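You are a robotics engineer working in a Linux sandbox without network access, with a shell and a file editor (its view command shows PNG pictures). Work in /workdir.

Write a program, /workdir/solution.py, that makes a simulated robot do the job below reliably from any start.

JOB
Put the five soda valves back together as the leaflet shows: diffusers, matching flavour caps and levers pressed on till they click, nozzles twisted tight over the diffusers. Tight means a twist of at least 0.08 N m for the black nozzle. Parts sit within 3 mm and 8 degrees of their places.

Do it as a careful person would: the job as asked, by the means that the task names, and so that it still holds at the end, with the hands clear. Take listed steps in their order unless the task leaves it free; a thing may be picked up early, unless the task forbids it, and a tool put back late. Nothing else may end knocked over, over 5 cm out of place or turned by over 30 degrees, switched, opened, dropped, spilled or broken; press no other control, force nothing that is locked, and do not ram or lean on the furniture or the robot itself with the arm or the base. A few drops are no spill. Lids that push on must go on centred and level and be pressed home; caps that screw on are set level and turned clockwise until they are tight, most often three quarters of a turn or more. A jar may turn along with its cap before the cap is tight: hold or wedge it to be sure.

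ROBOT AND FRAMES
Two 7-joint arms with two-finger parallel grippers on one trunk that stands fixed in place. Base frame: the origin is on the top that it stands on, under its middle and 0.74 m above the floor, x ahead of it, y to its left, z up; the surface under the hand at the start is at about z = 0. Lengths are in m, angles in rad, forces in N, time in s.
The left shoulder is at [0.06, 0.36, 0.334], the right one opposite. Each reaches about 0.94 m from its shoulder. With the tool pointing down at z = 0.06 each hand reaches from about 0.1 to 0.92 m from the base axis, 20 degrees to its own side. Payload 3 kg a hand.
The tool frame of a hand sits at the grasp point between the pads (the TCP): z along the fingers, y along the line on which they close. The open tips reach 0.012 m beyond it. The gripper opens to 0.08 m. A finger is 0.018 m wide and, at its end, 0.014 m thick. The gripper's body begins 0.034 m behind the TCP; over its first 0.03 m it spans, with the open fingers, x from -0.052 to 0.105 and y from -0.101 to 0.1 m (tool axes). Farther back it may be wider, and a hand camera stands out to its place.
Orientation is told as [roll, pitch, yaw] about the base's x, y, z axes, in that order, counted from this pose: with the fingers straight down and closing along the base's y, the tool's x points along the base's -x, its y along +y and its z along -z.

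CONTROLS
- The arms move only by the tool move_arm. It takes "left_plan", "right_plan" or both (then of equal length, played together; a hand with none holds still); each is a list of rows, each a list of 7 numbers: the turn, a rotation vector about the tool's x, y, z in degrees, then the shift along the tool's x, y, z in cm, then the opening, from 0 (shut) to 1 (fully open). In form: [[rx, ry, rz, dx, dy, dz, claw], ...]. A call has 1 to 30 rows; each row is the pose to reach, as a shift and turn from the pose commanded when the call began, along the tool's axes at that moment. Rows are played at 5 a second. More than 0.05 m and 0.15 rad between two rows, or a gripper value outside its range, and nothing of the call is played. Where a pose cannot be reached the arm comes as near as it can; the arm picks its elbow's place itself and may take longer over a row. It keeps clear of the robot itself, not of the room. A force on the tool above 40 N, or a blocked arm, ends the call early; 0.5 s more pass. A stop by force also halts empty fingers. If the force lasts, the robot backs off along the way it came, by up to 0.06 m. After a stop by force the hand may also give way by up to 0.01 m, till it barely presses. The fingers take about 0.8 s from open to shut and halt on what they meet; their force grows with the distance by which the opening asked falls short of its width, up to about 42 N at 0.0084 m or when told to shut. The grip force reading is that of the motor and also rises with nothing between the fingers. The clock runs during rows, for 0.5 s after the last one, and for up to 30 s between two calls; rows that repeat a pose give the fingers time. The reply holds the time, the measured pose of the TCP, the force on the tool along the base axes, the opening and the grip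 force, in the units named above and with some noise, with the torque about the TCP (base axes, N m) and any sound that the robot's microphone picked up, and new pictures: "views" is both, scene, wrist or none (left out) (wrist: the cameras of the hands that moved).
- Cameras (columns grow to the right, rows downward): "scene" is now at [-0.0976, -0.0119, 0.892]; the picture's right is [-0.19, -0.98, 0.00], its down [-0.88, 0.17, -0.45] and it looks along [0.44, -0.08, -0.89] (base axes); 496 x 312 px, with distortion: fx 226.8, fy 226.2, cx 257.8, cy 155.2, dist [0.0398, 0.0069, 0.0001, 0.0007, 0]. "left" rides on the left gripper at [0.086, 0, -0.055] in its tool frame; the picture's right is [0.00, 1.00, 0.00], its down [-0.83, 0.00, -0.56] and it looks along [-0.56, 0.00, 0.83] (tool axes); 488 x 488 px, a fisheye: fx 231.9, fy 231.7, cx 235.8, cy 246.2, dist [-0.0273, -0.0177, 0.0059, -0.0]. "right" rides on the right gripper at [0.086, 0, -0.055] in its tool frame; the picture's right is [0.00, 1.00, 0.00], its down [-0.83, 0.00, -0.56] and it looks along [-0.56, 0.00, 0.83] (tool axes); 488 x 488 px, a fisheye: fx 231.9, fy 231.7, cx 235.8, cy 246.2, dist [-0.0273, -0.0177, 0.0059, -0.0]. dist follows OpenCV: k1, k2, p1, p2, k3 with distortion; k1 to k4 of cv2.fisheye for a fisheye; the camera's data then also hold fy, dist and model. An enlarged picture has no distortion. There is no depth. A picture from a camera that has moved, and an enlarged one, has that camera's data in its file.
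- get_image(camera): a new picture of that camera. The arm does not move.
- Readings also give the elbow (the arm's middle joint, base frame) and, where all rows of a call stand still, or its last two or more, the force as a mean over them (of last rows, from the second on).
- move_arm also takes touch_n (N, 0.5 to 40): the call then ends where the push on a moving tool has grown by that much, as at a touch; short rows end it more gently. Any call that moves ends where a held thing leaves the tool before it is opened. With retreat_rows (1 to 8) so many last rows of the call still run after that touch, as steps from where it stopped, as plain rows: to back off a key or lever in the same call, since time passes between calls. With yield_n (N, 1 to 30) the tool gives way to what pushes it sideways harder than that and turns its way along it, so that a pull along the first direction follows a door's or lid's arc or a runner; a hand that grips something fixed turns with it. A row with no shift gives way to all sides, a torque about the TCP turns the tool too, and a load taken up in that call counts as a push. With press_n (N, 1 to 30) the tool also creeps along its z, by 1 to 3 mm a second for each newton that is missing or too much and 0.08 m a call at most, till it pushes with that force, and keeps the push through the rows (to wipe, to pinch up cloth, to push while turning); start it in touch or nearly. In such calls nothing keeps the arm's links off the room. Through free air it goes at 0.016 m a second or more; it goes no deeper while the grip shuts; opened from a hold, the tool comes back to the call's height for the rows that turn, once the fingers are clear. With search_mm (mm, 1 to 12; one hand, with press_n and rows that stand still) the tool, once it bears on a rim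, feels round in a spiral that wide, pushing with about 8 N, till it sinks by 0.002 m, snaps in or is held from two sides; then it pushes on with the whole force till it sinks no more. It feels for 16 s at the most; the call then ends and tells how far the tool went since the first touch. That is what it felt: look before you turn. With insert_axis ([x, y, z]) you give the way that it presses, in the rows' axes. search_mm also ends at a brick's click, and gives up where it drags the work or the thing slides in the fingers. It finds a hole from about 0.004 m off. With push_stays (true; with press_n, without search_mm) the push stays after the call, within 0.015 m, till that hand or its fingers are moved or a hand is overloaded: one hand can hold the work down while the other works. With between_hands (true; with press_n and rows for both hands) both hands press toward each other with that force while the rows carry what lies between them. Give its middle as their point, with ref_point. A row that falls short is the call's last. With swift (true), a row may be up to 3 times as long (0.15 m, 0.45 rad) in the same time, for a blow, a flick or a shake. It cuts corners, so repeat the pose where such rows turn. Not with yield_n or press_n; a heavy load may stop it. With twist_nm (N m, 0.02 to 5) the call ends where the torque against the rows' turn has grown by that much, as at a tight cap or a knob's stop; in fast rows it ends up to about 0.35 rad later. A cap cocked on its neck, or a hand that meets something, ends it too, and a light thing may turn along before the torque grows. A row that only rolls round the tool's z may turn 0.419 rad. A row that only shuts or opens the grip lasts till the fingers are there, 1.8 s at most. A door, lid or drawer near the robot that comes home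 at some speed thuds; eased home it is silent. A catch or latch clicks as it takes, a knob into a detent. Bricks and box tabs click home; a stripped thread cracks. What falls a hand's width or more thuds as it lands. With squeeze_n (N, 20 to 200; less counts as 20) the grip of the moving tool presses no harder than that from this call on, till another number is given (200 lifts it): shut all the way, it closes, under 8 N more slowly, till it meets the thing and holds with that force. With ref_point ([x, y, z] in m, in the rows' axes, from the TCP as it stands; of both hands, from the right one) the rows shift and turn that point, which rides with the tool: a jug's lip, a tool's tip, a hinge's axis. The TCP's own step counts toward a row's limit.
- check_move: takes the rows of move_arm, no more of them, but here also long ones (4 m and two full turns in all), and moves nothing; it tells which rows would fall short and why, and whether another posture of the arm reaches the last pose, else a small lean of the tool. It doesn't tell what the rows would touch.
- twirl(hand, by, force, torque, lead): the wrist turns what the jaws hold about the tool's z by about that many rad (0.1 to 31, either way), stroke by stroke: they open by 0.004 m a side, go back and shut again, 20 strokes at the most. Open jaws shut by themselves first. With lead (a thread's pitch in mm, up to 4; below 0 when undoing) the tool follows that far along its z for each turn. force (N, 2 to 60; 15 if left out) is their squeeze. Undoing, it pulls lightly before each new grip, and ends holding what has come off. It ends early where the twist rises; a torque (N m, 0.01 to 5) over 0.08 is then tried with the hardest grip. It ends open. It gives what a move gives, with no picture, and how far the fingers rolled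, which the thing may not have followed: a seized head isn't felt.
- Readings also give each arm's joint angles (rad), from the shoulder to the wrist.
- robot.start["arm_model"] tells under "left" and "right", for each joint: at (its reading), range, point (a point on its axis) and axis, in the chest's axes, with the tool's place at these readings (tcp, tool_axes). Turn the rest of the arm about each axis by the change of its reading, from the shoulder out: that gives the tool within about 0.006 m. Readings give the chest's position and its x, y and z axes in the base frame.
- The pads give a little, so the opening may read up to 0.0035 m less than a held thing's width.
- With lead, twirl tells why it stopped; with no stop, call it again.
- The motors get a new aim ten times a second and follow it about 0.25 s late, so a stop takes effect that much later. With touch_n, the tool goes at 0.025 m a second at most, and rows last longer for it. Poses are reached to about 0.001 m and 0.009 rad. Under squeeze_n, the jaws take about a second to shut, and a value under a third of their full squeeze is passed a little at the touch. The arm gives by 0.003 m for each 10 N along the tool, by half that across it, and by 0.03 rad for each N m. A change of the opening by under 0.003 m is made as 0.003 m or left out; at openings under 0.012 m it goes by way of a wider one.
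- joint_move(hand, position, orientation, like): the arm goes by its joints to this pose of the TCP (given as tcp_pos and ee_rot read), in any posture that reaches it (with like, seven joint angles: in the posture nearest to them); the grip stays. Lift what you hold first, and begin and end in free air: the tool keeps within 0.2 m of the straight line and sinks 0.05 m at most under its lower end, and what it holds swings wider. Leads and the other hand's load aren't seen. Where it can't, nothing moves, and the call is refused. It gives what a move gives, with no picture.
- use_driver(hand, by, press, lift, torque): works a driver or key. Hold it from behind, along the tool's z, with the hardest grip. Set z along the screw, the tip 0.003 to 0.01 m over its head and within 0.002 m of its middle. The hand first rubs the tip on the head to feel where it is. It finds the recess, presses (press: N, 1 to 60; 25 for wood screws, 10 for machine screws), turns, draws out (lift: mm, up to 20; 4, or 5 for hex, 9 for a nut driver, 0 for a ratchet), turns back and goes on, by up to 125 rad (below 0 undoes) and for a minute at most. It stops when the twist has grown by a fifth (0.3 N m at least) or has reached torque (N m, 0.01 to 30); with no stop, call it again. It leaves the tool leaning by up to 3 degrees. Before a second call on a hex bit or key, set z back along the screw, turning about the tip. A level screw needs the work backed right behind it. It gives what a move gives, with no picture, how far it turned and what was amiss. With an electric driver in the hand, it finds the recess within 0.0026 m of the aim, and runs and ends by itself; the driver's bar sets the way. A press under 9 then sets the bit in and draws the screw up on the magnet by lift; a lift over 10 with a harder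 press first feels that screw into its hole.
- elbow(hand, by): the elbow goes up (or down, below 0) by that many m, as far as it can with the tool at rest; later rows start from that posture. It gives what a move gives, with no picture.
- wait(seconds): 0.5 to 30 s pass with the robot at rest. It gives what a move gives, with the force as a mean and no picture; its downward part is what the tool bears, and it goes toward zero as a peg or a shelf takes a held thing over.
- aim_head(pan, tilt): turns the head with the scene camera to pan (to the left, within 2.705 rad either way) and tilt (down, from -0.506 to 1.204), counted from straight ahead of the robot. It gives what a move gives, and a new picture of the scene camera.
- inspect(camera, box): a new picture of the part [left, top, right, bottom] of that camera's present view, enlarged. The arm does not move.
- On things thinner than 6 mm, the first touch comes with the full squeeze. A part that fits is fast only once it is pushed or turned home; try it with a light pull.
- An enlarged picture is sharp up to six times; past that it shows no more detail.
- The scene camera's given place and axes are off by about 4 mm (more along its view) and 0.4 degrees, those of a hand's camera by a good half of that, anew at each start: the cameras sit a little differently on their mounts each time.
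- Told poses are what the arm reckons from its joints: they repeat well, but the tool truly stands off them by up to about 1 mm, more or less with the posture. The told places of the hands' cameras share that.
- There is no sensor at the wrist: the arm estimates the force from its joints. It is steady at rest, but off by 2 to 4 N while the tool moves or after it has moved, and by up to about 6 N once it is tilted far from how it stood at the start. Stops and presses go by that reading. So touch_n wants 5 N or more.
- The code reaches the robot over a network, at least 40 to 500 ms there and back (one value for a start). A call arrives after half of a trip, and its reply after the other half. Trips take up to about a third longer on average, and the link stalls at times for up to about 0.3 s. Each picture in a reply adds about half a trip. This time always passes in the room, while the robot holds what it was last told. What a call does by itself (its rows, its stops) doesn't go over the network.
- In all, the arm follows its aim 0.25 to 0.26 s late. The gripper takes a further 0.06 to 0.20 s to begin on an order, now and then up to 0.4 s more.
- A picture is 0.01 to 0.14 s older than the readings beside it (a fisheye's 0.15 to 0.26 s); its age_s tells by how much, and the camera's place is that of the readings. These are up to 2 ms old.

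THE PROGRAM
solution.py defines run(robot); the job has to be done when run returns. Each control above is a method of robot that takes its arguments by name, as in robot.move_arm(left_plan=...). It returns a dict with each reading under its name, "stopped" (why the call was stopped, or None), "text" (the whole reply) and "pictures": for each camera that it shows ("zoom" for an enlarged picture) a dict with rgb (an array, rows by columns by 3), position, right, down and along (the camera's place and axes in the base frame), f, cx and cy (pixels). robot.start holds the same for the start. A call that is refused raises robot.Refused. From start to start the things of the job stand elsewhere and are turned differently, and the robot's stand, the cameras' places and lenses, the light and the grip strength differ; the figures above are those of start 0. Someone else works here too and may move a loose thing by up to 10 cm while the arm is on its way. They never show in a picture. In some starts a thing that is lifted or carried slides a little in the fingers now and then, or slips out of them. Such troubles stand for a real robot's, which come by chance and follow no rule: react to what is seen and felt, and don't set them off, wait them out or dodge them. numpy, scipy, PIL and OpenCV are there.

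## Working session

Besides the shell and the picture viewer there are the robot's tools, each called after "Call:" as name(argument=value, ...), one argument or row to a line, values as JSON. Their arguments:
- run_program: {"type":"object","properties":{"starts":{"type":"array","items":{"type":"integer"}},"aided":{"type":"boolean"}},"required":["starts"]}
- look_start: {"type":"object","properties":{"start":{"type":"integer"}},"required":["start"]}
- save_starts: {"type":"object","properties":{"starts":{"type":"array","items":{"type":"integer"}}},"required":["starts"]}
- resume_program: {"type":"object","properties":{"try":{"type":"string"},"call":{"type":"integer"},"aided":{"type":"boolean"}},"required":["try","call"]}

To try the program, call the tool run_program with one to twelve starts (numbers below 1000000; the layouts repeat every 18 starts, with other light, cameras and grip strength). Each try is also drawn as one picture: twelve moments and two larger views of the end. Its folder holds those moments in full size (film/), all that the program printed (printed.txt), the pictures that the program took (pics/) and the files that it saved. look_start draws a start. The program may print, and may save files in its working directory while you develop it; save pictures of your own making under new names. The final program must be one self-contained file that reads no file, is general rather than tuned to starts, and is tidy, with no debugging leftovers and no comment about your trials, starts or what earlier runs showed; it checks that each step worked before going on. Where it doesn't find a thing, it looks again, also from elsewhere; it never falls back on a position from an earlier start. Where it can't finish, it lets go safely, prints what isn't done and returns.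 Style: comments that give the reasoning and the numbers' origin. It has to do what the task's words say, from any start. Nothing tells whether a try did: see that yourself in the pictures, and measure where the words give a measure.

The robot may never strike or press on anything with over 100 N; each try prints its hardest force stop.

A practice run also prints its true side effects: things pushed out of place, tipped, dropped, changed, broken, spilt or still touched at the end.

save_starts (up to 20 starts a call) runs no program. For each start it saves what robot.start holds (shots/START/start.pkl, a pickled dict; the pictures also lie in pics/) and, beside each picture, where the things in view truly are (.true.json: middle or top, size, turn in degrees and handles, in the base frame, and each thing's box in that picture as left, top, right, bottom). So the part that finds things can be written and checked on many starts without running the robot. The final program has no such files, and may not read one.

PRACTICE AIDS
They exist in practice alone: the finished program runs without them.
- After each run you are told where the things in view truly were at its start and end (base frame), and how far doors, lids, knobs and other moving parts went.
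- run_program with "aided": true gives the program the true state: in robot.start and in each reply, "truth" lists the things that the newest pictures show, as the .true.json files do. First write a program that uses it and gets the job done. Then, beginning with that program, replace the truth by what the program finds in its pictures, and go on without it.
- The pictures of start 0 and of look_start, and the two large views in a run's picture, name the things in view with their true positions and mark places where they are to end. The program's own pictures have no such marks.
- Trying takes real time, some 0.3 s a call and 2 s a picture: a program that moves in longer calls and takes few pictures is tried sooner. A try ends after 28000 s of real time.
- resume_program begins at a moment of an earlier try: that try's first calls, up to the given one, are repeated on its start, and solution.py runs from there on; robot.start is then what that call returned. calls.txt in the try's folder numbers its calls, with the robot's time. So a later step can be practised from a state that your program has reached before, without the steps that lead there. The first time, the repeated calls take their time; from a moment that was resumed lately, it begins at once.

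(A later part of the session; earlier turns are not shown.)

```bash
cd /workdir && ls && wc -l src/* && cat src/a_model.py
```

```text
pics
runs
shots
solution.py
src
start0
tools
  338 src/a_model.py
  383 src/b_vision.py
  220 src/c_arm.py
  179 src/d_plan.py
  265 src/e_job.py
   67 src/z_debug.py
 1452 total
"""Put five soda valves together in the leaflet's order: diffusers, nozzles, caps, levers.

The hand cameras map the table from above and are calibrated on the block's coloured rings.
Each part is measured from close by before it is gripped, again in the fingers just before it
is fitted, and a last time on its seat. Hand, grip and way are chosen against a model of all
that stands around. One arm works at a time while the other waits high above its shoulder.

Lengths are in m and angles in rad, in the base frame unless said otherwise.
"""
import itertools
from contextlib import suppress
from dataclasses import dataclass, replace
from functools import cache, cached_property

import cv2
import numpy as np
from scipy.optimize import least_squares, linear_sum_assignment
from scipy.spatial.transform import Rotation

UP = np.array([0.0, 0.0, 1.0])


class Setback(Exception):
    """A step did not work; the job takes a new look and goes on from what it sees."""


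class Barred(Setback):
    """The arm cannot go that way, and nothing has been touched."""


# ---------------------------------------------------------------------------------- geometry

def about_z(angle):
    c, s = np.cos(angle), np.sin(angle)
    return np.array([[c, -s, 0], [s, c, 0], [0, 0, 1]])


def about_y(angle):
    c, s = np.cos(angle), np.sin(angle)
    return np.array([[c, 0, s], [0, 1, 0], [-s, 0, c]])


def unit(vectors):
    return vectors / (np.linalg.norm(vectors, axis=-1, keepdims=True) + 1e-12)


def heading(vector):
    return np.arctan2(vector[1], vector[0])


def wrapped(angle):
    return (angle + np.pi) % (2 * np.pi) - np.pi


@dataclass(frozen=True, eq=False)
class Frame:
    """A place and three axes (the columns)."""
    origin: np.ndarray
    axes: np.ndarray

    def __matmul__(self, inner):
        return Frame(self.outward(inner.origin), self.axes @ inner.axes)

    def outward(self, points):
        return np.asarray(points) @ self.axes.T + self.origin

    def inward(self, points):
        return (np.asarray(points) - self.origin) @ self.axes

    def inverse(self):
        return Frame(-self.origin @ self.axes, self.axes.T)


def level(x=0.0, y=0.0, z=0.0, yaw=0.0):
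    return Frame(np.array([x, y, z], float), about_z(yaw))


def tilted(angle):
    return Frame(np.zeros(3), about_y(angle))


@dataclass(frozen=True, eq=False)
class Solid:
    """A box about a frame. Rounding its z edges fully makes it a cylinder."""
    frame: Frame
    half: np.ndarray
    margin: float = 0.0         # how far to keep off it, by how well its place is known
    rounding: float = 0.0

    def within(self, frame):
        return replace(self, frame=frame @ self.frame)

    def distance(self, points):
        over = np.abs(self.frame.inward(points)) - self.half
        flat = over[:, :2] + self.rounding
        side = np.hypot(*np.maximum(flat, 0).T) + np.minimum(flat.max(1), 0) - self.rounding
        both = np.stack([side, over[:, 2]])
        return np.hypot(*np.maximum(both, 0)) + np.minimum(both.max(0), 0)

    def box_corners(self, grow=0.0):
        return self.frame.outward(list(itertools.product((-1, 1), repeat=3)) * (self.half + grow))

    @cached_property
    def bounds(self):
        return self.box_corners().min(0), self.box_corners().max(0)

    def corners(self, grow=0.0):
        angles = np.radians(np.arange(15, 360, 30))
        rim = np.c_[np.cos(angles), np.sin(angles)]
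        rim = np.sign(rim) * (self.half[:2] - self.rounding) + rim * (self.rounding + grow)
        return self.frame.outward([[*xy, z] for xy in rim for z in (-self.half[2], self.half[2])])

    def skin(self, spacing):
        ticks = [np.linspace(-1, 1, int(2 * h / spacing) + 2) for h in self.half]
        lattice = np.stack(np.meshgrid(*ticks), -1).reshape(-1, 3)
        return self.frame.outward(lattice[np.abs(lattice).max(1) == 1] * self.half)


def box(xs, ys, zs, margin=0.0):
    spans = np.array([xs, ys, zs], float)
    return Solid(level(*spans.mean(1)), np.ptp(spans, axis=1) / 2, margin)


def cylinder(x, y, radius, zs, margin=0.0):
    half = np.array([radius, radius, (zs[1] - zs[0]) / 2])
    return Solid(level(x, y, np.mean(zs)), half, margin, radius)


# Edges are arrays of points along them, each row with its direction: x, y, z, dx, dy, dz.

ALL_ROUND = np.linspace(0, 2 * np.pi, 40, endpoint=False)


def circle_edge(radius, z, angles=ALL_ROUND):
    c, s = np.cos(angles), np.sin(angles)
    return np.c_[radius * c, radius * s, np.full_like(c, z), -s, c, 0 * c]


def line_edge(start, end, spacing=0.002):
    start, way = np.asarray(start), np.subtract(end, start)
    count = max(2, int(np.linalg.norm(way) / spacing))
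    shares = (np.arange(count) + 0.5) / count
    return np.c_[start + shares[:, None] * way, np.tile(unit(way), (count, 1))]


def turned_edges(profile, eye):
    """The edges that a convex turned shape, given as (z, radius) pairs, shows to the eye."""
    away, bearing = np.hypot(eye[0], eye[1]), heading(eye)
    angles = ALL_ROUND
    edges, facing = [], [np.full(len(angles), eye[2] < profile[0][0])]
    for (z0, r0), (z1, r1) in itertools.pairwise(profile):
        graze = (r0 + (r1 - r0) * (eye[2] - z0) / (z1 - z0)) / away
        facing.append(np.cos(angles - bearing) > graze)
        if abs(graze) < 1:
            for angle in bearing + np.arccos(graze) * np.array([-1, 1]):
                edges.append(line_edge(about_z(angle) @ [r0, 0, z0], about_z(angle) @ [r1, 0, z1]))
    facing.append(np.full(len(angles), eye[2] > profile[-1][0]))
    for k, (z, radius) in enumerate(profile):
        # The rims at the ends are sharp; a bend in between shows only where it is the outline.
        sharp = k in (0, len(profile) - 1)
        shown = facing[k] | facing[k + 1] if sharp else facing[k] ^ facing[k + 1]
        edges.append(circle_edge(radius, z, angles[shown]))
    return np.vstack(edges)


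def box_outline(solid, eye, rounding):
    """The rounded edges of a box between a face that the eye sees and one that it does not."""
    edges, core, own_eye = [], solid.half - rounding, solid.frame.inward(eye)
    for along, first, second in itertools.product(range(3), (-1, 1), (-1, 1)):
        a, b = (along + 1) % 3, (along + 2) % 3
        if (own_eye[a] * first > core[a]) != (own_eye[b] * second > core[b]):
            middle, way = np.zeros(3), np.eye(3)[along] * core
            middle[a], middle[b] = first * core[a], second * core[b]
            out = unit(np.cross(way, own_eye - middle))
            middle += rounding * out * np.sign(out @ middle)
            # Short edges get as many points as long ones: they alone tell a lengthwise shift.
            edges.append(line_edge(*solid.frame.outward([middle - way, middle + way]), core[along] / 6))
    return np.vstack(edges)


def in_sight(points, eye, solids):
    """Which of the points none of the solids hides from the eye."""
    steps = np.arange(0.003, 0.1, 0.003)
    rays = (points[:, None] + unit(eye - points)[:, None] * steps[:, None]).reshape(-1, 3)
    free = np.ones(len(rays), bool)
    for solid in solids:
        free &= solid.distance(rays) > 0
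    return free.reshape(len(points), -1).all(1)


# ------------------------------------------------------------------------ the things of the job
# All sizes were measured in enlarged pictures from the calibrated hand cameras. A part's frame
# lies in the middle of its foot, with z toward its top; a lever's x runs along its paddle.

@dataclass(frozen=True, eq=False)
class Kind:
    name: str
    radius: float
    height: float
    grip: float             # where the TCP holds it, above its foot
    row: float              # its seat's place on the valve, behind the pin
    mouth: float            # the height at which its foot meets the pin, boss, stud or slot
    seat: float             # the height of its foot when it is home
    profile: tuple = ()     # the turned body, as (z, radius)


BLOCK_TOP = 0.050
VALVE_PITCH = 0.068
RING_RADIUS = 0.0168
DIFFUSER = Kind('diffuser', 0.009, 0.022, 0.015, 0.0, 0.067, 0.056, ((0, 0.009), (0.0162, 0.009)))
NOZZLE = Kind('nozzle', 0.017, 0.043, 0.018, 0.0, 0.056, BLOCK_TOP,
              ((0, 0.0166), (0.026, 0.0166), (0.043, 0.0125)))
CAP = Kind('cap', 0.012, 0.017, 0.015, -0.052, 0.059, BLOCK_TOP, ((0, 0.012), (0.016, 0.012)))
LEVER = Kind('lever', 0.014, 0.088, 0.072, 0.052, 0.066, BLOCK_TOP)
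DIFFUSER_NUB = ((0.0167, 0.0055), (0.0194, 0.0055), (0.022, 0.0035))
NOZZLE_BORE = 0.0095
LEVER_BOXES = (box((-0.006, 0.006), (-0.0022, 0.0022), (0, 0.053)),
               box((-0.014, 0.014), (-0.0038, 0.0038), (0.053, 0.088)))
LEVER_ROUNDINGS = (0.0008, 0.0024)
RACK_HALF = (0.05, 0.085)
RACK_TOP = 0.006
RACK_SOCKETS = ((-0.03, 0.06), (-0.03, 0.0), (-0.03, -0.06), (0.03, 0.03), (0.03, -0.03))
LEAFLET_WIDTH, LEAFLET_LENGTH, LEAFLET_LEAN = 0.42, 0.31, np.radians(25)
# Hues, as directions in the plane of log(red / green) and log(blue / green).
FLAVOURS = {'red': -5, 'brown': -48, 'orange': -75, 'green': -142, 'blue': 138}


@dataclass(frozen=True, eq=False)
class Part:
    kind: Kind
    colour: str
    frame: Frame

    def within(self, frame):
        return replace(self, frame=frame @ self.frame)

    @property
    def name(self):
        return f'{self.colour} {self.kind.name}'

    @property
    def middle(self):
        return self.frame.outward(UP * self.kind.height / 2)

    @property
    def axis(self):
        return self.frame.axes[:, 2]

    @property
    def bottom(self):
        return self.corners()[:, 2].min()

    @property
    def width(self):
        """Along y, which in the tool's frame is the line on which the fingers close."""
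        return np.ptp(self.corners()[:, 1]) if self.kind is LEVER else 2 * self.kind.radius

    def corners(self):
        return np.vstack([solid.corners() for solid in self.solids()])

    def solids(self, margin=0.0):
        kind = self.kind
        shapes = LEVER_BOXES if kind is LEVER else [cylinder(0, 0, kind.radius, (0, kind.height))]
        return [replace(shape, margin=margin).within(self.frame) for shape in shapes]

    def edges(self, eye, screens=()):
        """The edges that it shows to the eye past the screens, in its own frame."""
        own_eye = self.frame.inward(eye)
        if self.kind is LEVER:
            stem, paddle = map(box_outline, LEVER_BOXES, [own_eye] * 2, LEVER_ROUNDINGS)
            edges = np.vstack([stem[in_sight(stem[:, :3], own_eye, LEVER_BOXES[1:])], paddle])
        else:
            edges = turned_edges(self.kind.profile, own_eye)
        if self.kind is DIFFUSER:
            nub = turned_edges(DIFFUSER_NUB, own_eye)[::3]
            body = cylinder(0, 0, DIFFUSER.radius, (0, DIFFUSER_NUB[0][0]))
            edges = np.vstack([edges, nub[in_sight(nub[:, :3], own_eye, [body])]])
        if self.kind is NOZZLE and own_eye[2] > NOZZLE.height:
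            edges = np.vstack([edges, circle_edge(NOZZLE_BORE, NOZZLE.height)])
        return edges[in_sight(self.frame.outward(edges[:, :3]), eye, screens)]


def seat_of(kind, valve):
    """A part's home in the block's frame, which lies on the table under the middle pin."""
    return level(kind.row, (valve - 2) * VALVE_PITCH, kind.seat, np.pi / 2)


def block_solids():
    solids = [box((-0.078, 0.078), (-0.193, 0.193), (0, 0.004), 0.001),
              box((-0.070, 0.070), (-0.168, 0.168), (0, BLOCK_TOP), 0.001)]
    for y in np.arange(-2, 3) * VALVE_PITCH:
        solids += [cylinder(CAP.row, y, 0.006, (BLOCK_TOP, CAP.mouth), 0.001),
                   cylinder(0, y, 0.0122, (BLOCK_TOP, NOZZLE.mouth), 0.001),
                   cylinder(0, y, 0.003, (BLOCK_TOP, DIFFUSER.mouth), 0.003),
                   box((0.046, 0.057), (y - 0.0095, y + 0.0095), (BLOCK_TOP, LEVER.mouth), 0.002)]
    return solids


def rack_solids():
    x, y = RACK_HALF
    return [box((-x, x), (-y, y), (0, RACK_TOP), 0.001)] + [
        box((x - 0.007, x + 0.007), (y - 0.011, y + 0.011), (0, 0.026), 0.004)
        for x, y in RACK_SOCKETS]


def leaflet_solids():
    """The sheet and the room for its prop; the frame lies in the middle of the lower edge."""
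    ys = (-LEAFLET_WIDTH / 2, LEAFLET_WIDTH / 2)
    sheet = box((0, 0.01), ys, (0, LEAFLET_LENGTH), 0.012)
    return [sheet.within(tilted(LEAFLET_LEAN)),
            box((0.05, 0.17), ys, (0, 0.09), 0.008), box((0.09, 0.16), ys, (0, 0.18), 0.008)]


def robot_solids():
    """The feet of the arms and the head's post, which stand on the table too."""
    solids = [cylinder(0, 0, 0.06, (0, 0.15), 0.005), cylinder(0, 0, 0.04, (0, 0.55), 0.005)]
    for y in (-0.36, 0.36):
        solids += [cylinder(0.05, y, 0.09, (0, 0.14)), cylinder(0.06, y, 0.065, (0, 0.40))]
    return solids


HAND_IN_VIEW = 7        # so many of the hand's solids show in its own camera


def hand_solids(gap):
    """The hand in its tool frame: from the data sheet and from pictures of it from the side."""
    solids = []
    for side in (-1, 1):
        # A finger: the pad, then two steps for the crank that leads outward behind it.
        for inner, outer, zs in ((0, 0.014, (-0.011, 0.0115)), (0.009, 0.020, (-0.019, -0.011)),
                                 (0.012, 0.026, (-0.035, -0.019))):
            solids.append(box((-0.0095, 0.0095), side * (gap / 2 + np.array([inner, outer])), zs))
    camera = Solid(Frame(np.array([0.092, 0, -0.068]), about_y(-0.6)), np.full(3, 0.0135))
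    return solids + [box((-0.022, 0.022), (-0.102, 0.102), (-0.060, -0.0345)),
                     box((-0.032, 0.032), (-0.104, 0.104), (-0.155, -0.060)),
                     box((-0.053, -0.028), (-0.018, 0.018), (-0.087, -0.046)),
                     box((0.030, 0.080), (-0.006, 0.006), (-0.100, -0.072)), camera]
```

```bash
cd /workdir && cat src/b_vision.py
```

```text
# ----------------------------------------------------------------------------------- pictures

class Picture:
    """A picture and its camera. The trim shifts and turns the told camera to where it truly is."""

    def __init__(self, data, trim=np.zeros(6), screens=()):
        self.data, self.trim = data, trim
        self.screens = list(screens)    # the camera's own hand, which hides part of the view
        self.told = Frame(np.array(data['position']),
                          np.c_[data['right'], data['down'], data['along']])
        self.camera = self.trimmed(trim)
        self.eye = self.camera.origin
        self.size = np.array(data['rgb'].shape[1::-1])

    def trimmed(self, trim):
        return self.told @ Frame(trim[:3], Rotation.from_rotvec(trim[3:]).as_matrix())

    def project(self, points, camera=None):
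        """Columns and rows of points. The told centre counts from the picture's corner."""
        x, y, z = np.moveaxis((camera or self.camera).inward(points), -1, 0)
        data, radius = self.data, np.hypot(x, y) + 1e-12
        if data.get('model') == 'fisheye':
            angle = np.minimum(np.arctan2(radius, z), 1.4)
            scale = angle * np.polyval([*data['dist'][::-1], 1], angle ** 2) / radius
        else:
            # Enlarged pictures are plain; the head's wide view only serves to aim them.
            scale = 1 / np.maximum(z, 1e-3)
        return np.stack([data['cx'] + data['f'] * x * scale,
                         data['cy'] + data.get('fy', data['f']) * y * scale], -1) - 0.5

    def shows(self, pixels):
        inside = ((pixels > 1) & (pixels < self.size - 2)).all(-1)
        if self.data.get('model') == 'fisheye':
            off_centre = np.linalg.norm(pixels - [self.data['cx'], self.data['cy']], axis=-1)
            inside &= off_centre < 0.48 * self.size[0]
        return inside

    def pixel_at(self, point):
        """The length that one pixel spans at a point."""
        return np.linalg.norm(point - self.eye) / self.data['f']

    def scaled(self, factor):
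        data = {**self.data, **{name: self.data[name] * factor for name in ('f', 'cx', 'cy')}}
        data['rgb'] = cv2.resize(np.asarray(data['rgb'], np.float32), None, fx=factor, fy=factor,
                                 interpolation=cv2.INTER_AREA if factor < 1 else cv2.INTER_LINEAR)
        return Picture(data, self.trim, self.screens)

    @cached_property
    def rgb(self):
        return cv2.GaussianBlur(np.asarray(self.data['rgb'], np.float32), (0, 0), 0.7)

    @cached_property
    def tones(self):
        """The root evens out the contrast of edges in the light and in the shade."""
        return np.sqrt(self.rgb + 4)


def enlarged(robot, camera, wide, points):
    """The data of a new, enlarged picture of the points. The box's corners become its corners."""
    rays = wide.camera.inward(points)
    rays /= np.maximum(rays[:, 2:], 0.01)
    corners = wide.project(wide.camera.outward([rays.min(0), rays.max(0)]))
    frame = np.clip(corners + 0.5, 0, wide.size).round(1)
    try:
        return robot.inspect(camera=camera, box=frame.ravel().tolist())['pictures']['zoom']
    except robot.Refused as refusal:
        raise Setback(f'out of the view of the {camera} camera: {refusal}') from refusal


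def sample(image, pixels):
    flat = pixels.reshape(len(pixels), -1, 2).astype(np.float32)
    values = cv2.remap(image, flat, None, cv2.INTER_LINEAR, borderMode=cv2.BORDER_REPLICATE)
    return values.reshape(pixels.shape[:-1] + image.shape[2:])


# ------------------------------------------------------------------- finding things by colour

CELL = 0.002


def grid(xs, ys):
    return np.stack(np.meshgrid(np.arange(*xs, CELL), np.arange(*ys, CELL), indexing='ij'), -1)


def top_view(picture, cells, z, screens=(), grow=0.003):
    """The picture laid on the cells of a level plane, and which of them it really shows."""
    pixels = picture.project(np.dstack([cells, np.full(cells.shape[:2], z)]))
    seen, eye = picture.shows(pixels).astype(np.uint8), picture.eye
    for solid in [*screens, *picture.screens]:
        rays = solid.corners(grow) - eye
        shadow = eye[:2] + rays[:, :2] * (eye[2] - z) / np.maximum(-rays[:, 2:], 0.003)
        outline = ((shadow - cells[0, 0]) / CELL)[:, ::-1].round().astype(np.int32)
        cv2.fillConvexPoly(seen, cv2.convexHull(outline), 0)
    return sample(picture.rgb, pixels), seen > 0


def colours(rgb, seen, local=False):
    """Masks of the colours of the job. Judged against the table, they are free of the camera's
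    cast and exposure; judged against the table nearby, also of shadows and glare."""
    if seen.sum() < 100:
        return {name: np.zeros_like(seen) for name in ('table', 'white', 'black', 'vivid', *FLAVOURS)}
    logs = np.log(rgb + 6)      # the offset keeps the grain in dark places from counting as colour
    blueness = (logs[..., 2] - logs[..., 0])[seen]
    table = np.median(rgb[seen][blueness >= np.median(blueness)], axis=0)
    around = table
    if local:
        around = cv2.medianBlur(np.where(seen[..., None], rgb, table).astype(np.uint8), 41)
    red, green, blue = np.moveaxis(logs - np.log(table + 6), -1, 0)
    near = logs - np.log(around + 6.0)
    # The table is pale blue, so against it grey lies at (0.14, -0.12) in the plane of hues.
    a, b = red - green - 0.14, blue - green + 0.12
    hue, strength = np.degrees(np.arctan2(b, a)), np.hypot(a, b)
    warmth, light = near[..., 0] - near[..., 2], near.max(-1)
    is_red = (np.abs(hue) < 24) & (strength > 0.45)
    earthy = (hue > -105) & (hue < -10) & ~is_red
    yellower = 25 * light - hue > 62        # orange is both lighter and yellower than brown
    masks = {'red': is_red,
             'brown': earthy & ~yellower & (strength > 0.17) & (light < 0.15),
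             'orange': earthy & yellower & (strength > 0.4),
             'green': ((hue < -105) | (hue > 175)) & (strength > 0.35),
             'blue': (hue > 100) & (hue < 175) & (warmth < -0.3),
             'vivid': (strength > 0.4) | (earthy & (strength > 0.17)),
             'white': (warmth > 0.1) & (strength < 0.17) & (light > (0.1 if local else -0.2)),
             'table': (np.abs(warmth) < 0.13) & (light > -0.9)}
    masks['black'] = (light < -0.65) & (strength < 0.35) & ~masks['brown']
    return {name: mask & seen for name, mask in masks.items()}


def colour_shares(pictures, cells, z):
    """For each colour and cell: the share of the pictures that show this colour there."""
    views = [top_view(picture, cells, z) for picture in pictures]
    masks = [colours(*view) for view in views]
    count = np.maximum(sum(seen for _, seen in views), 1)
    return {name: (sum(m[name] for m in masks) / count).astype(np.float32) for name in masks[0]}


def locate(pictures, cells, pattern):
    """The level frame in which a pattern fits best, and how well (up to 1).

    The pattern lists (colour, weight, z, xs, ys): points where the colour must or must not be.
    The things of the work place face the robot, so turns of up to 30 degrees are tried."""
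    shares = {z: colour_shares(pictures, cells, z) for z in {entry[2] for entry in pattern}}
    pad, (rows, columns) = 160, cells.shape[:2]
    layers = [np.pad(cv2.GaussianBlur(shares[z][colour], (0, 0), 1.5), pad)
              for colour, _, z, _, _ in pattern]
    best = (-np.inf, None)
    for yaw in np.radians(np.arange(-30, 31, 1.5)):
        total = np.zeros((rows, columns), np.float32)
        for layer, (_, weight, _, xs, ys) in zip(layers, pattern):
            points = np.array(list(itertools.product(xs, ys))) @ about_z(yaw)[:2, :2].T
            for i, j in (points / CELL).round().astype(int) + pad:
                total += layer[i:i + rows, j:j + columns] * (weight / len(points))
        if total.max() > best[0]:
            best = (total.max(), level(*cells.reshape(-1, 2)[total.argmax()], 0, yaw))
    return best[1], best[0]


VALVE_YS = np.arange(-2, 3) * VALVE_PITCH
BLOCK_PATTERN = (
    ('vivid', 0.6, BLOCK_TOP, CAP.row + np.array([-0.009, 0.009]), [*VALVE_YS - 0.009, *VALVE_YS + 0.009]),
    ('vivid', -0.3, BLOCK_TOP, [CAP.row], [*VALVE_YS - 0.022, *VALVE_YS + 0.022]),
    ('vivid', -0.3, BLOCK_TOP, [CAP.row + 0.022], VALVE_YS),
    ('white', 0.4, BLOCK_TOP, [-0.005, 0.005], VALVE_YS))
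RACK_PATTERN = (
    ('white', 0.5, RACK_TOP, [-0.046, 0.046], np.linspace(-0.08, 0.08, 7)),
    ('white', 0.5, RACK_TOP, np.linspace(-0.045, 0.045, 5), [-0.081, 0, 0.081]),
    ('white', -0.5, RACK_TOP, [-0.054, 0.054], np.linspace(-0.08, 0.08, 7)),
    ('white', -0.5, RACK_TOP, np.linspace(-0.045, 0.045, 5), [-0.089, 0.089]))
LEAFLET_PATTERN = (
    ('white', 0.4, 0.0, [0.005], np.linspace(-0.205, 0.205, 11)),
    ('white', -0.4, 0.0, [-0.005], np.linspace(-0.205, 0.205, 11)),
    ('white', 0.3, 0.04, [0.04 * np.tan(LEAFLET_LEAN)], [-0.205, 0.205]),
    ('white', -0.3, 0.04, [0.04 * np.tan(LEAFLET_LEAN)], [-0.215, 0.215]),
    ('white', 0.3, 0.12, [0.12 * np.tan(LEAFLET_LEAN)], np.linspace(-0.2, 0.2, 11)))


def table_bounds(pictures, cells):
    """The lowest and the highest x and y of the table top."""
    table = (colour_shares(pictures, cells, 0.0)['table'] > 0.45).astype(np.uint8)
    table = cv2.morphologyEx(table, cv2.MORPH_OPEN, np.ones((15, 15), np.uint8))
    if not table.any():
        raise Setback('the table is not in view')
    return cells[table > 0].min(0), cells[table > 0].max(0)


def ring_flavours(pictures, cells, block):
    """The flavour of each valve, by the ring round its stud. Each flavour occurs once."""
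    shares = colour_shares(pictures, cells, BLOCK_TOP)
    rings = [np.abs(np.linalg.norm(cells - block.outward([CAP.row, y, 0])[:2], axis=-1) - 0.011) < 0.004
             for y in VALVE_YS]
    votes = [[shares[flavour][ring].mean() for flavour in FLAVOURS] for ring in rings]
    return [list(FLAVOURS)[k] for k in linear_sum_assignment(votes, maximize=True)[1]]


def find_levers(pictures, rack):
    """The levers that stand in the rack: where a paddle would be, the pictures are black."""
    cells = grid(*zip(rack.origin[:2] - 0.2, rack.origin[:2] + 0.2))
    black = colour_shares(pictures, cells, RACK_TOP + LEVER.grip)['black']
    levers = [Part(LEVER, 'black', rack @ level(*xy, RACK_TOP, np.pi / 2)) for xy in RACK_SOCKETS]
    return [lever for lever in levers
            if black[np.linalg.norm(cells - lever.middle[:2], axis=-1) < 0.008].mean() > 0.25]


def find_parts(pictures, cells, screens, floor=0.0):
    """Loose parts, the surest first: patches of a part's colour that are just about its size."""
    wanted = [(DIFFUSER, 'white'), (NOZZLE, 'black')] + [(CAP, name) for name in FLAVOURS]
    # Laid on a plane through the parts' bodies, the patches of all views overlap at the parts.
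    views = [top_view(picture, cells, floor + 0.015, screens) for picture in pictures]
    masks = [colours(*view, local=True) for view in views]
    seen = sum(view[1] for view in views).astype(np.float32)
    away = np.hypot(*np.mgrid[-25:26, -25:26]) * CELL
    scores = []
    for kind, colour in wanted:
        votes = sum(mask[colour] for mask in masks).astype(np.float32)
        inner, outer = away < 0.8 * kind.radius, np.abs(away - 2.2 * kind.radius) < 0.004
        inside, outside = (
            cv2.filter2D(votes, -1, area / area.sum())
            / np.maximum(cv2.filter2D(seen, -1, area / area.sum()), 0.8) for area in (inner, outer))
        scores.append(cv2.GaussianBlur(inside - 1.5 * outside, (0, 0), 1.0))
    scores, parts = np.array(scores), []
    while scores.max() > 0.42 and len(parts) < 40:
        which, i, j = np.unravel_index(scores.argmax(), scores.shape)
        parts.append(Part(*wanted[which], level(*cells[i, j], floor)))
        scores[:, np.linalg.norm(cells - cells[i, j], axis=-1) < parts[-1].kind.radius + 0.012] = 0
    return parts


# -------------------------------------------------------------------- measuring things by edges

def edge_pixels(picture, frame, edges, camera=None):
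    """Where the points of the edges fall in the picture, and the directions across them."""
    pixels = picture.project(frame.outward(edges[:, :3]), camera)
    along = picture.project(frame.outward(edges[:, :3] + 1e-4 * edges[:, 3:]), camera) - pixels
    return pixels, unit(along[:, ::-1] * [1, -1])


def contrast(tones, pixels, across):
    """How clearly the colour steps across these places, from 0 to 1."""
    step = np.linalg.norm(sample(tones, pixels + across) - sample(tones, pixels - across), axis=-1)
    return step ** 2 / (step ** 2 + 0.6 ** 2)     # grain alone makes steps of about 0.2


def nearest_edges(picture, pixels, across, reach):
    """The clearest step within reach (pixels) of each place, and a weight for it."""
    shifts = np.linspace(-reach, reach, 41)
    line = pixels[:, None] + shifts[:, None] * across[:, None]
    step = np.linalg.norm(sample(picture.tones, line + across[:, None])
                          - sample(picture.tones, line - across[:, None]), axis=-1)
    peak = np.zeros(step.shape, bool)
    peak[:, 1:-1] = (step[:, 1:-1] >= step[:, :-2]) & (step[:, 1:-1] > step[:, 2:])
    clear = peak * step ** 2 / (step ** 2 + 0.6 ** 2)
    chosen = np.arange(len(line)), (clear * (1 - 0.4 * (shifts / reach) ** 2)).argmax(1)
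    return line[chosen], clear[chosen]


def fit_edges(pictures, predict, start, spread, reaches):
    """Parameters that bring predicted edges onto those seen; each is about 0 give or take its
    spread. predict(parameters) gives edge_pixels for every picture. Also tells which share of
    the edges is really there."""
    values = np.array(start, float)
    for reach in reaches:
        found = [(across, *nearest_edges(picture, pixels, across, reach))
                 for picture, (pixels, across) in zip(pictures, predict(values))]

        def misses(trial):
            return np.concatenate([((pixels - seen) * across).sum(1)
                                   for (pixels, _), (across, seen, _) in zip(predict(trial), found)])

        weights = np.concatenate([clear for _, _, clear in found])
        for _ in range(2):
            # Steps that belong to something else lie far off and lose their say.
            say = np.sqrt(weights / (1 + (3 * misses(values) / reach) ** 2)) * 3 / reach
            values = least_squares(lambda trial: np.r_[say * misses(trial), trial / spread],
                                   values, x_scale=spread, max_nfev=4).x
    return values, np.mean(np.minimum(3 * weights, 1) / (1 + (2 * misses(values) / reach) ** 4))


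def ring_edges():
    ring = circle_edge(RING_RADIUS, BLOCK_TOP + 0.0003)
    return np.vstack([ring + [CAP.row, y, 0, 0, 0, 0] for y in VALVE_YS])


def visible_rings(picture, block, screens):
    edges = ring_edges()
    points = block.outward(edges[:, :3])
    return edges[in_sight(points, picture.eye, [*screens, *picture.screens])
                 & picture.shows(picture.project(points))]


def calibrate(pictures, block, screens):
    """A hand camera's trim and the block's frame, from views of the rings from several sides:
    an error of the mount turns with the hand, while the rings stay."""
    rings = [visible_rings(picture, block, screens) for picture in pictures]

    def predict(values):
        return [edge_pixels(picture, block @ level(*values[6:]), edges, picture.trimmed(values[:6]))
                for picture, edges in zip(pictures, rings)]

    # The data sheet puts the mount within about 2 mm and 0.004 rad.
    spread = np.array([0.002, 0.002, 0.004] + [0.004] * 3 + [0.005, 0.005, 0.001, 0.03])
    values, support = fit_edges(pictures, predict, np.zeros(10), spread, (12, 8, 5, 3, 2))
    return values[:6], block @ level(*values[6:]), support


def fit_block(picture, block, screens):
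    """The block as the arm reckons it in this very posture, which may differ by about 1 mm."""
    edges = visible_rings(picture, block, screens)
    if len(edges) < 20:
        return block
    values, support = fit_edges(
        [picture], lambda values: [edge_pixels(picture, block @ level(*values), edges)],
        np.zeros(3), np.array([0.0005, 0.0005, 0.0003]), (4, 2.5, 2))
    return block @ level(*values) if support > 0.5 else block


def fit_part(picture, part, frame_for, ranges, spread, screens=()):
    """Measure a part. frame_for(parameters) places it; each parameter is tried over its range.
    Gives the part and the share of its edges that the picture bears out."""
    # At 0.25 mm a pixel most of the grain is gone, and all pictures are judged alike.
    picture = picture.scaled(picture.pixel_at(part.middle) / 0.00025)
    screens = [solid for solid in (*screens, *picture.screens)
               if solid.distance(np.linspace(part.middle, picture.eye, 20)).min() < 0.06]

    def edges_for(values):
        return replace(part, frame=frame_for(values)).edges(picture.eye, screens)

    trials = np.array(list(itertools.product(*ranges)), float)
    edges = edges_for(trials.mean(0))
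    if len(edges) < 20:
        return part, 0.0
    # The ranges' steps move an edge by up to about 1 mm, so edges are widened to that.
    tones = cv2.GaussianBlur(picture.tones, (0, 0), 1.8)
    pixels, across = map(np.array, zip(*(edge_pixels(picture, frame_for(t), edges) for t in trials)))
    along = across[..., ::-1] * [1, -1]
    scores = (contrast(tones, pixels, 2 * across) - contrast(tones, pixels, 2 * along)).mean(1)
    results = [(part, 0.0)]
    while scores.max() > -1 and len(results) < 6:
        start = scores.argmax()
        scores[np.abs(pixels - pixels[start]).mean((1, 2)) < 4] = -1
        shown = max(edges_for(trials[start]), edges[::2], key=len)
        values, support = fit_edges(
            [picture], lambda values: [edge_pixels(picture, frame_for(values), shown)],
            trials[start], np.array(spread), (7, 4, 2.5))
        results.append((replace(part, frame=frame_for(values)), support))
    return max(results, key=lambda result: result[1])


def span(limit, step):
    return np.arange(-limit, limit + step / 2, step)


def fit_standing(picture, part, reach, screens):
    """A part that may have shifted on what it stands on."""
    return fit_part(picture, part, lambda v: level(*v) @ part.frame,
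                    [span(reach, 0.0012)] * 2, [0.02] * 2, screens)


def fit_seated(picture, part, screens):
    """A part that may stand too high on its seat, or beside it."""
    aside = unit(np.cross(picture.eye - part.middle, UP))
    return fit_part(picture, part, lambda v: level(*v[0] * aside + v[1] * UP) @ part.frame,
                    [span(0.0036, 0.0012), span(0.0084, 0.0012) + 0.006], [0.02] * 2, screens)


def fit_held(picture, part, tool):
    """A part that may have slid and swivelled between the flat pads."""
    held = tool.inverse() @ part.frame
    # A shift toward the camera changes the picture little and is tried in longer steps.
    toward = unit((tool.inward(picture.eye) - tool.inward(part.middle)) * [1, 0, 1])
    aside = np.cross(toward, [0, 1, 0])

    def frame_for(v):
        return tool @ Frame(v[0] * aside + v[1] * toward + [0, v[3], 0], about_y(v[2])) @ held

    still, support = fit_part(picture, part, frame_for, [[0]] * 4, [0.001, 0.0001, 0.002, 0.001])
    swivels = span(0.3, 0.03 if part.kind is LEVER else 0.1)
    slid, slid_support = fit_part(picture, part, frame_for, [span(0.0108, 0.0012), span(0.009, 0.003), swivels, [0]],
                                  [0.004, 0.002, 0.05, 0.001])
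    if support < slid_support - 0.3 or np.linalg.norm(still.middle - part.middle) > 0.0018:
        return slid, slid_support
    # It has not moved. How far it lies from the camera was seen better while it stood.
    return part.within(level(*tool.axes[:, 1] * tool.inward(still.middle)[1] - tool.axes[:, 1] * tool.inward(part.middle)[1])), support
```

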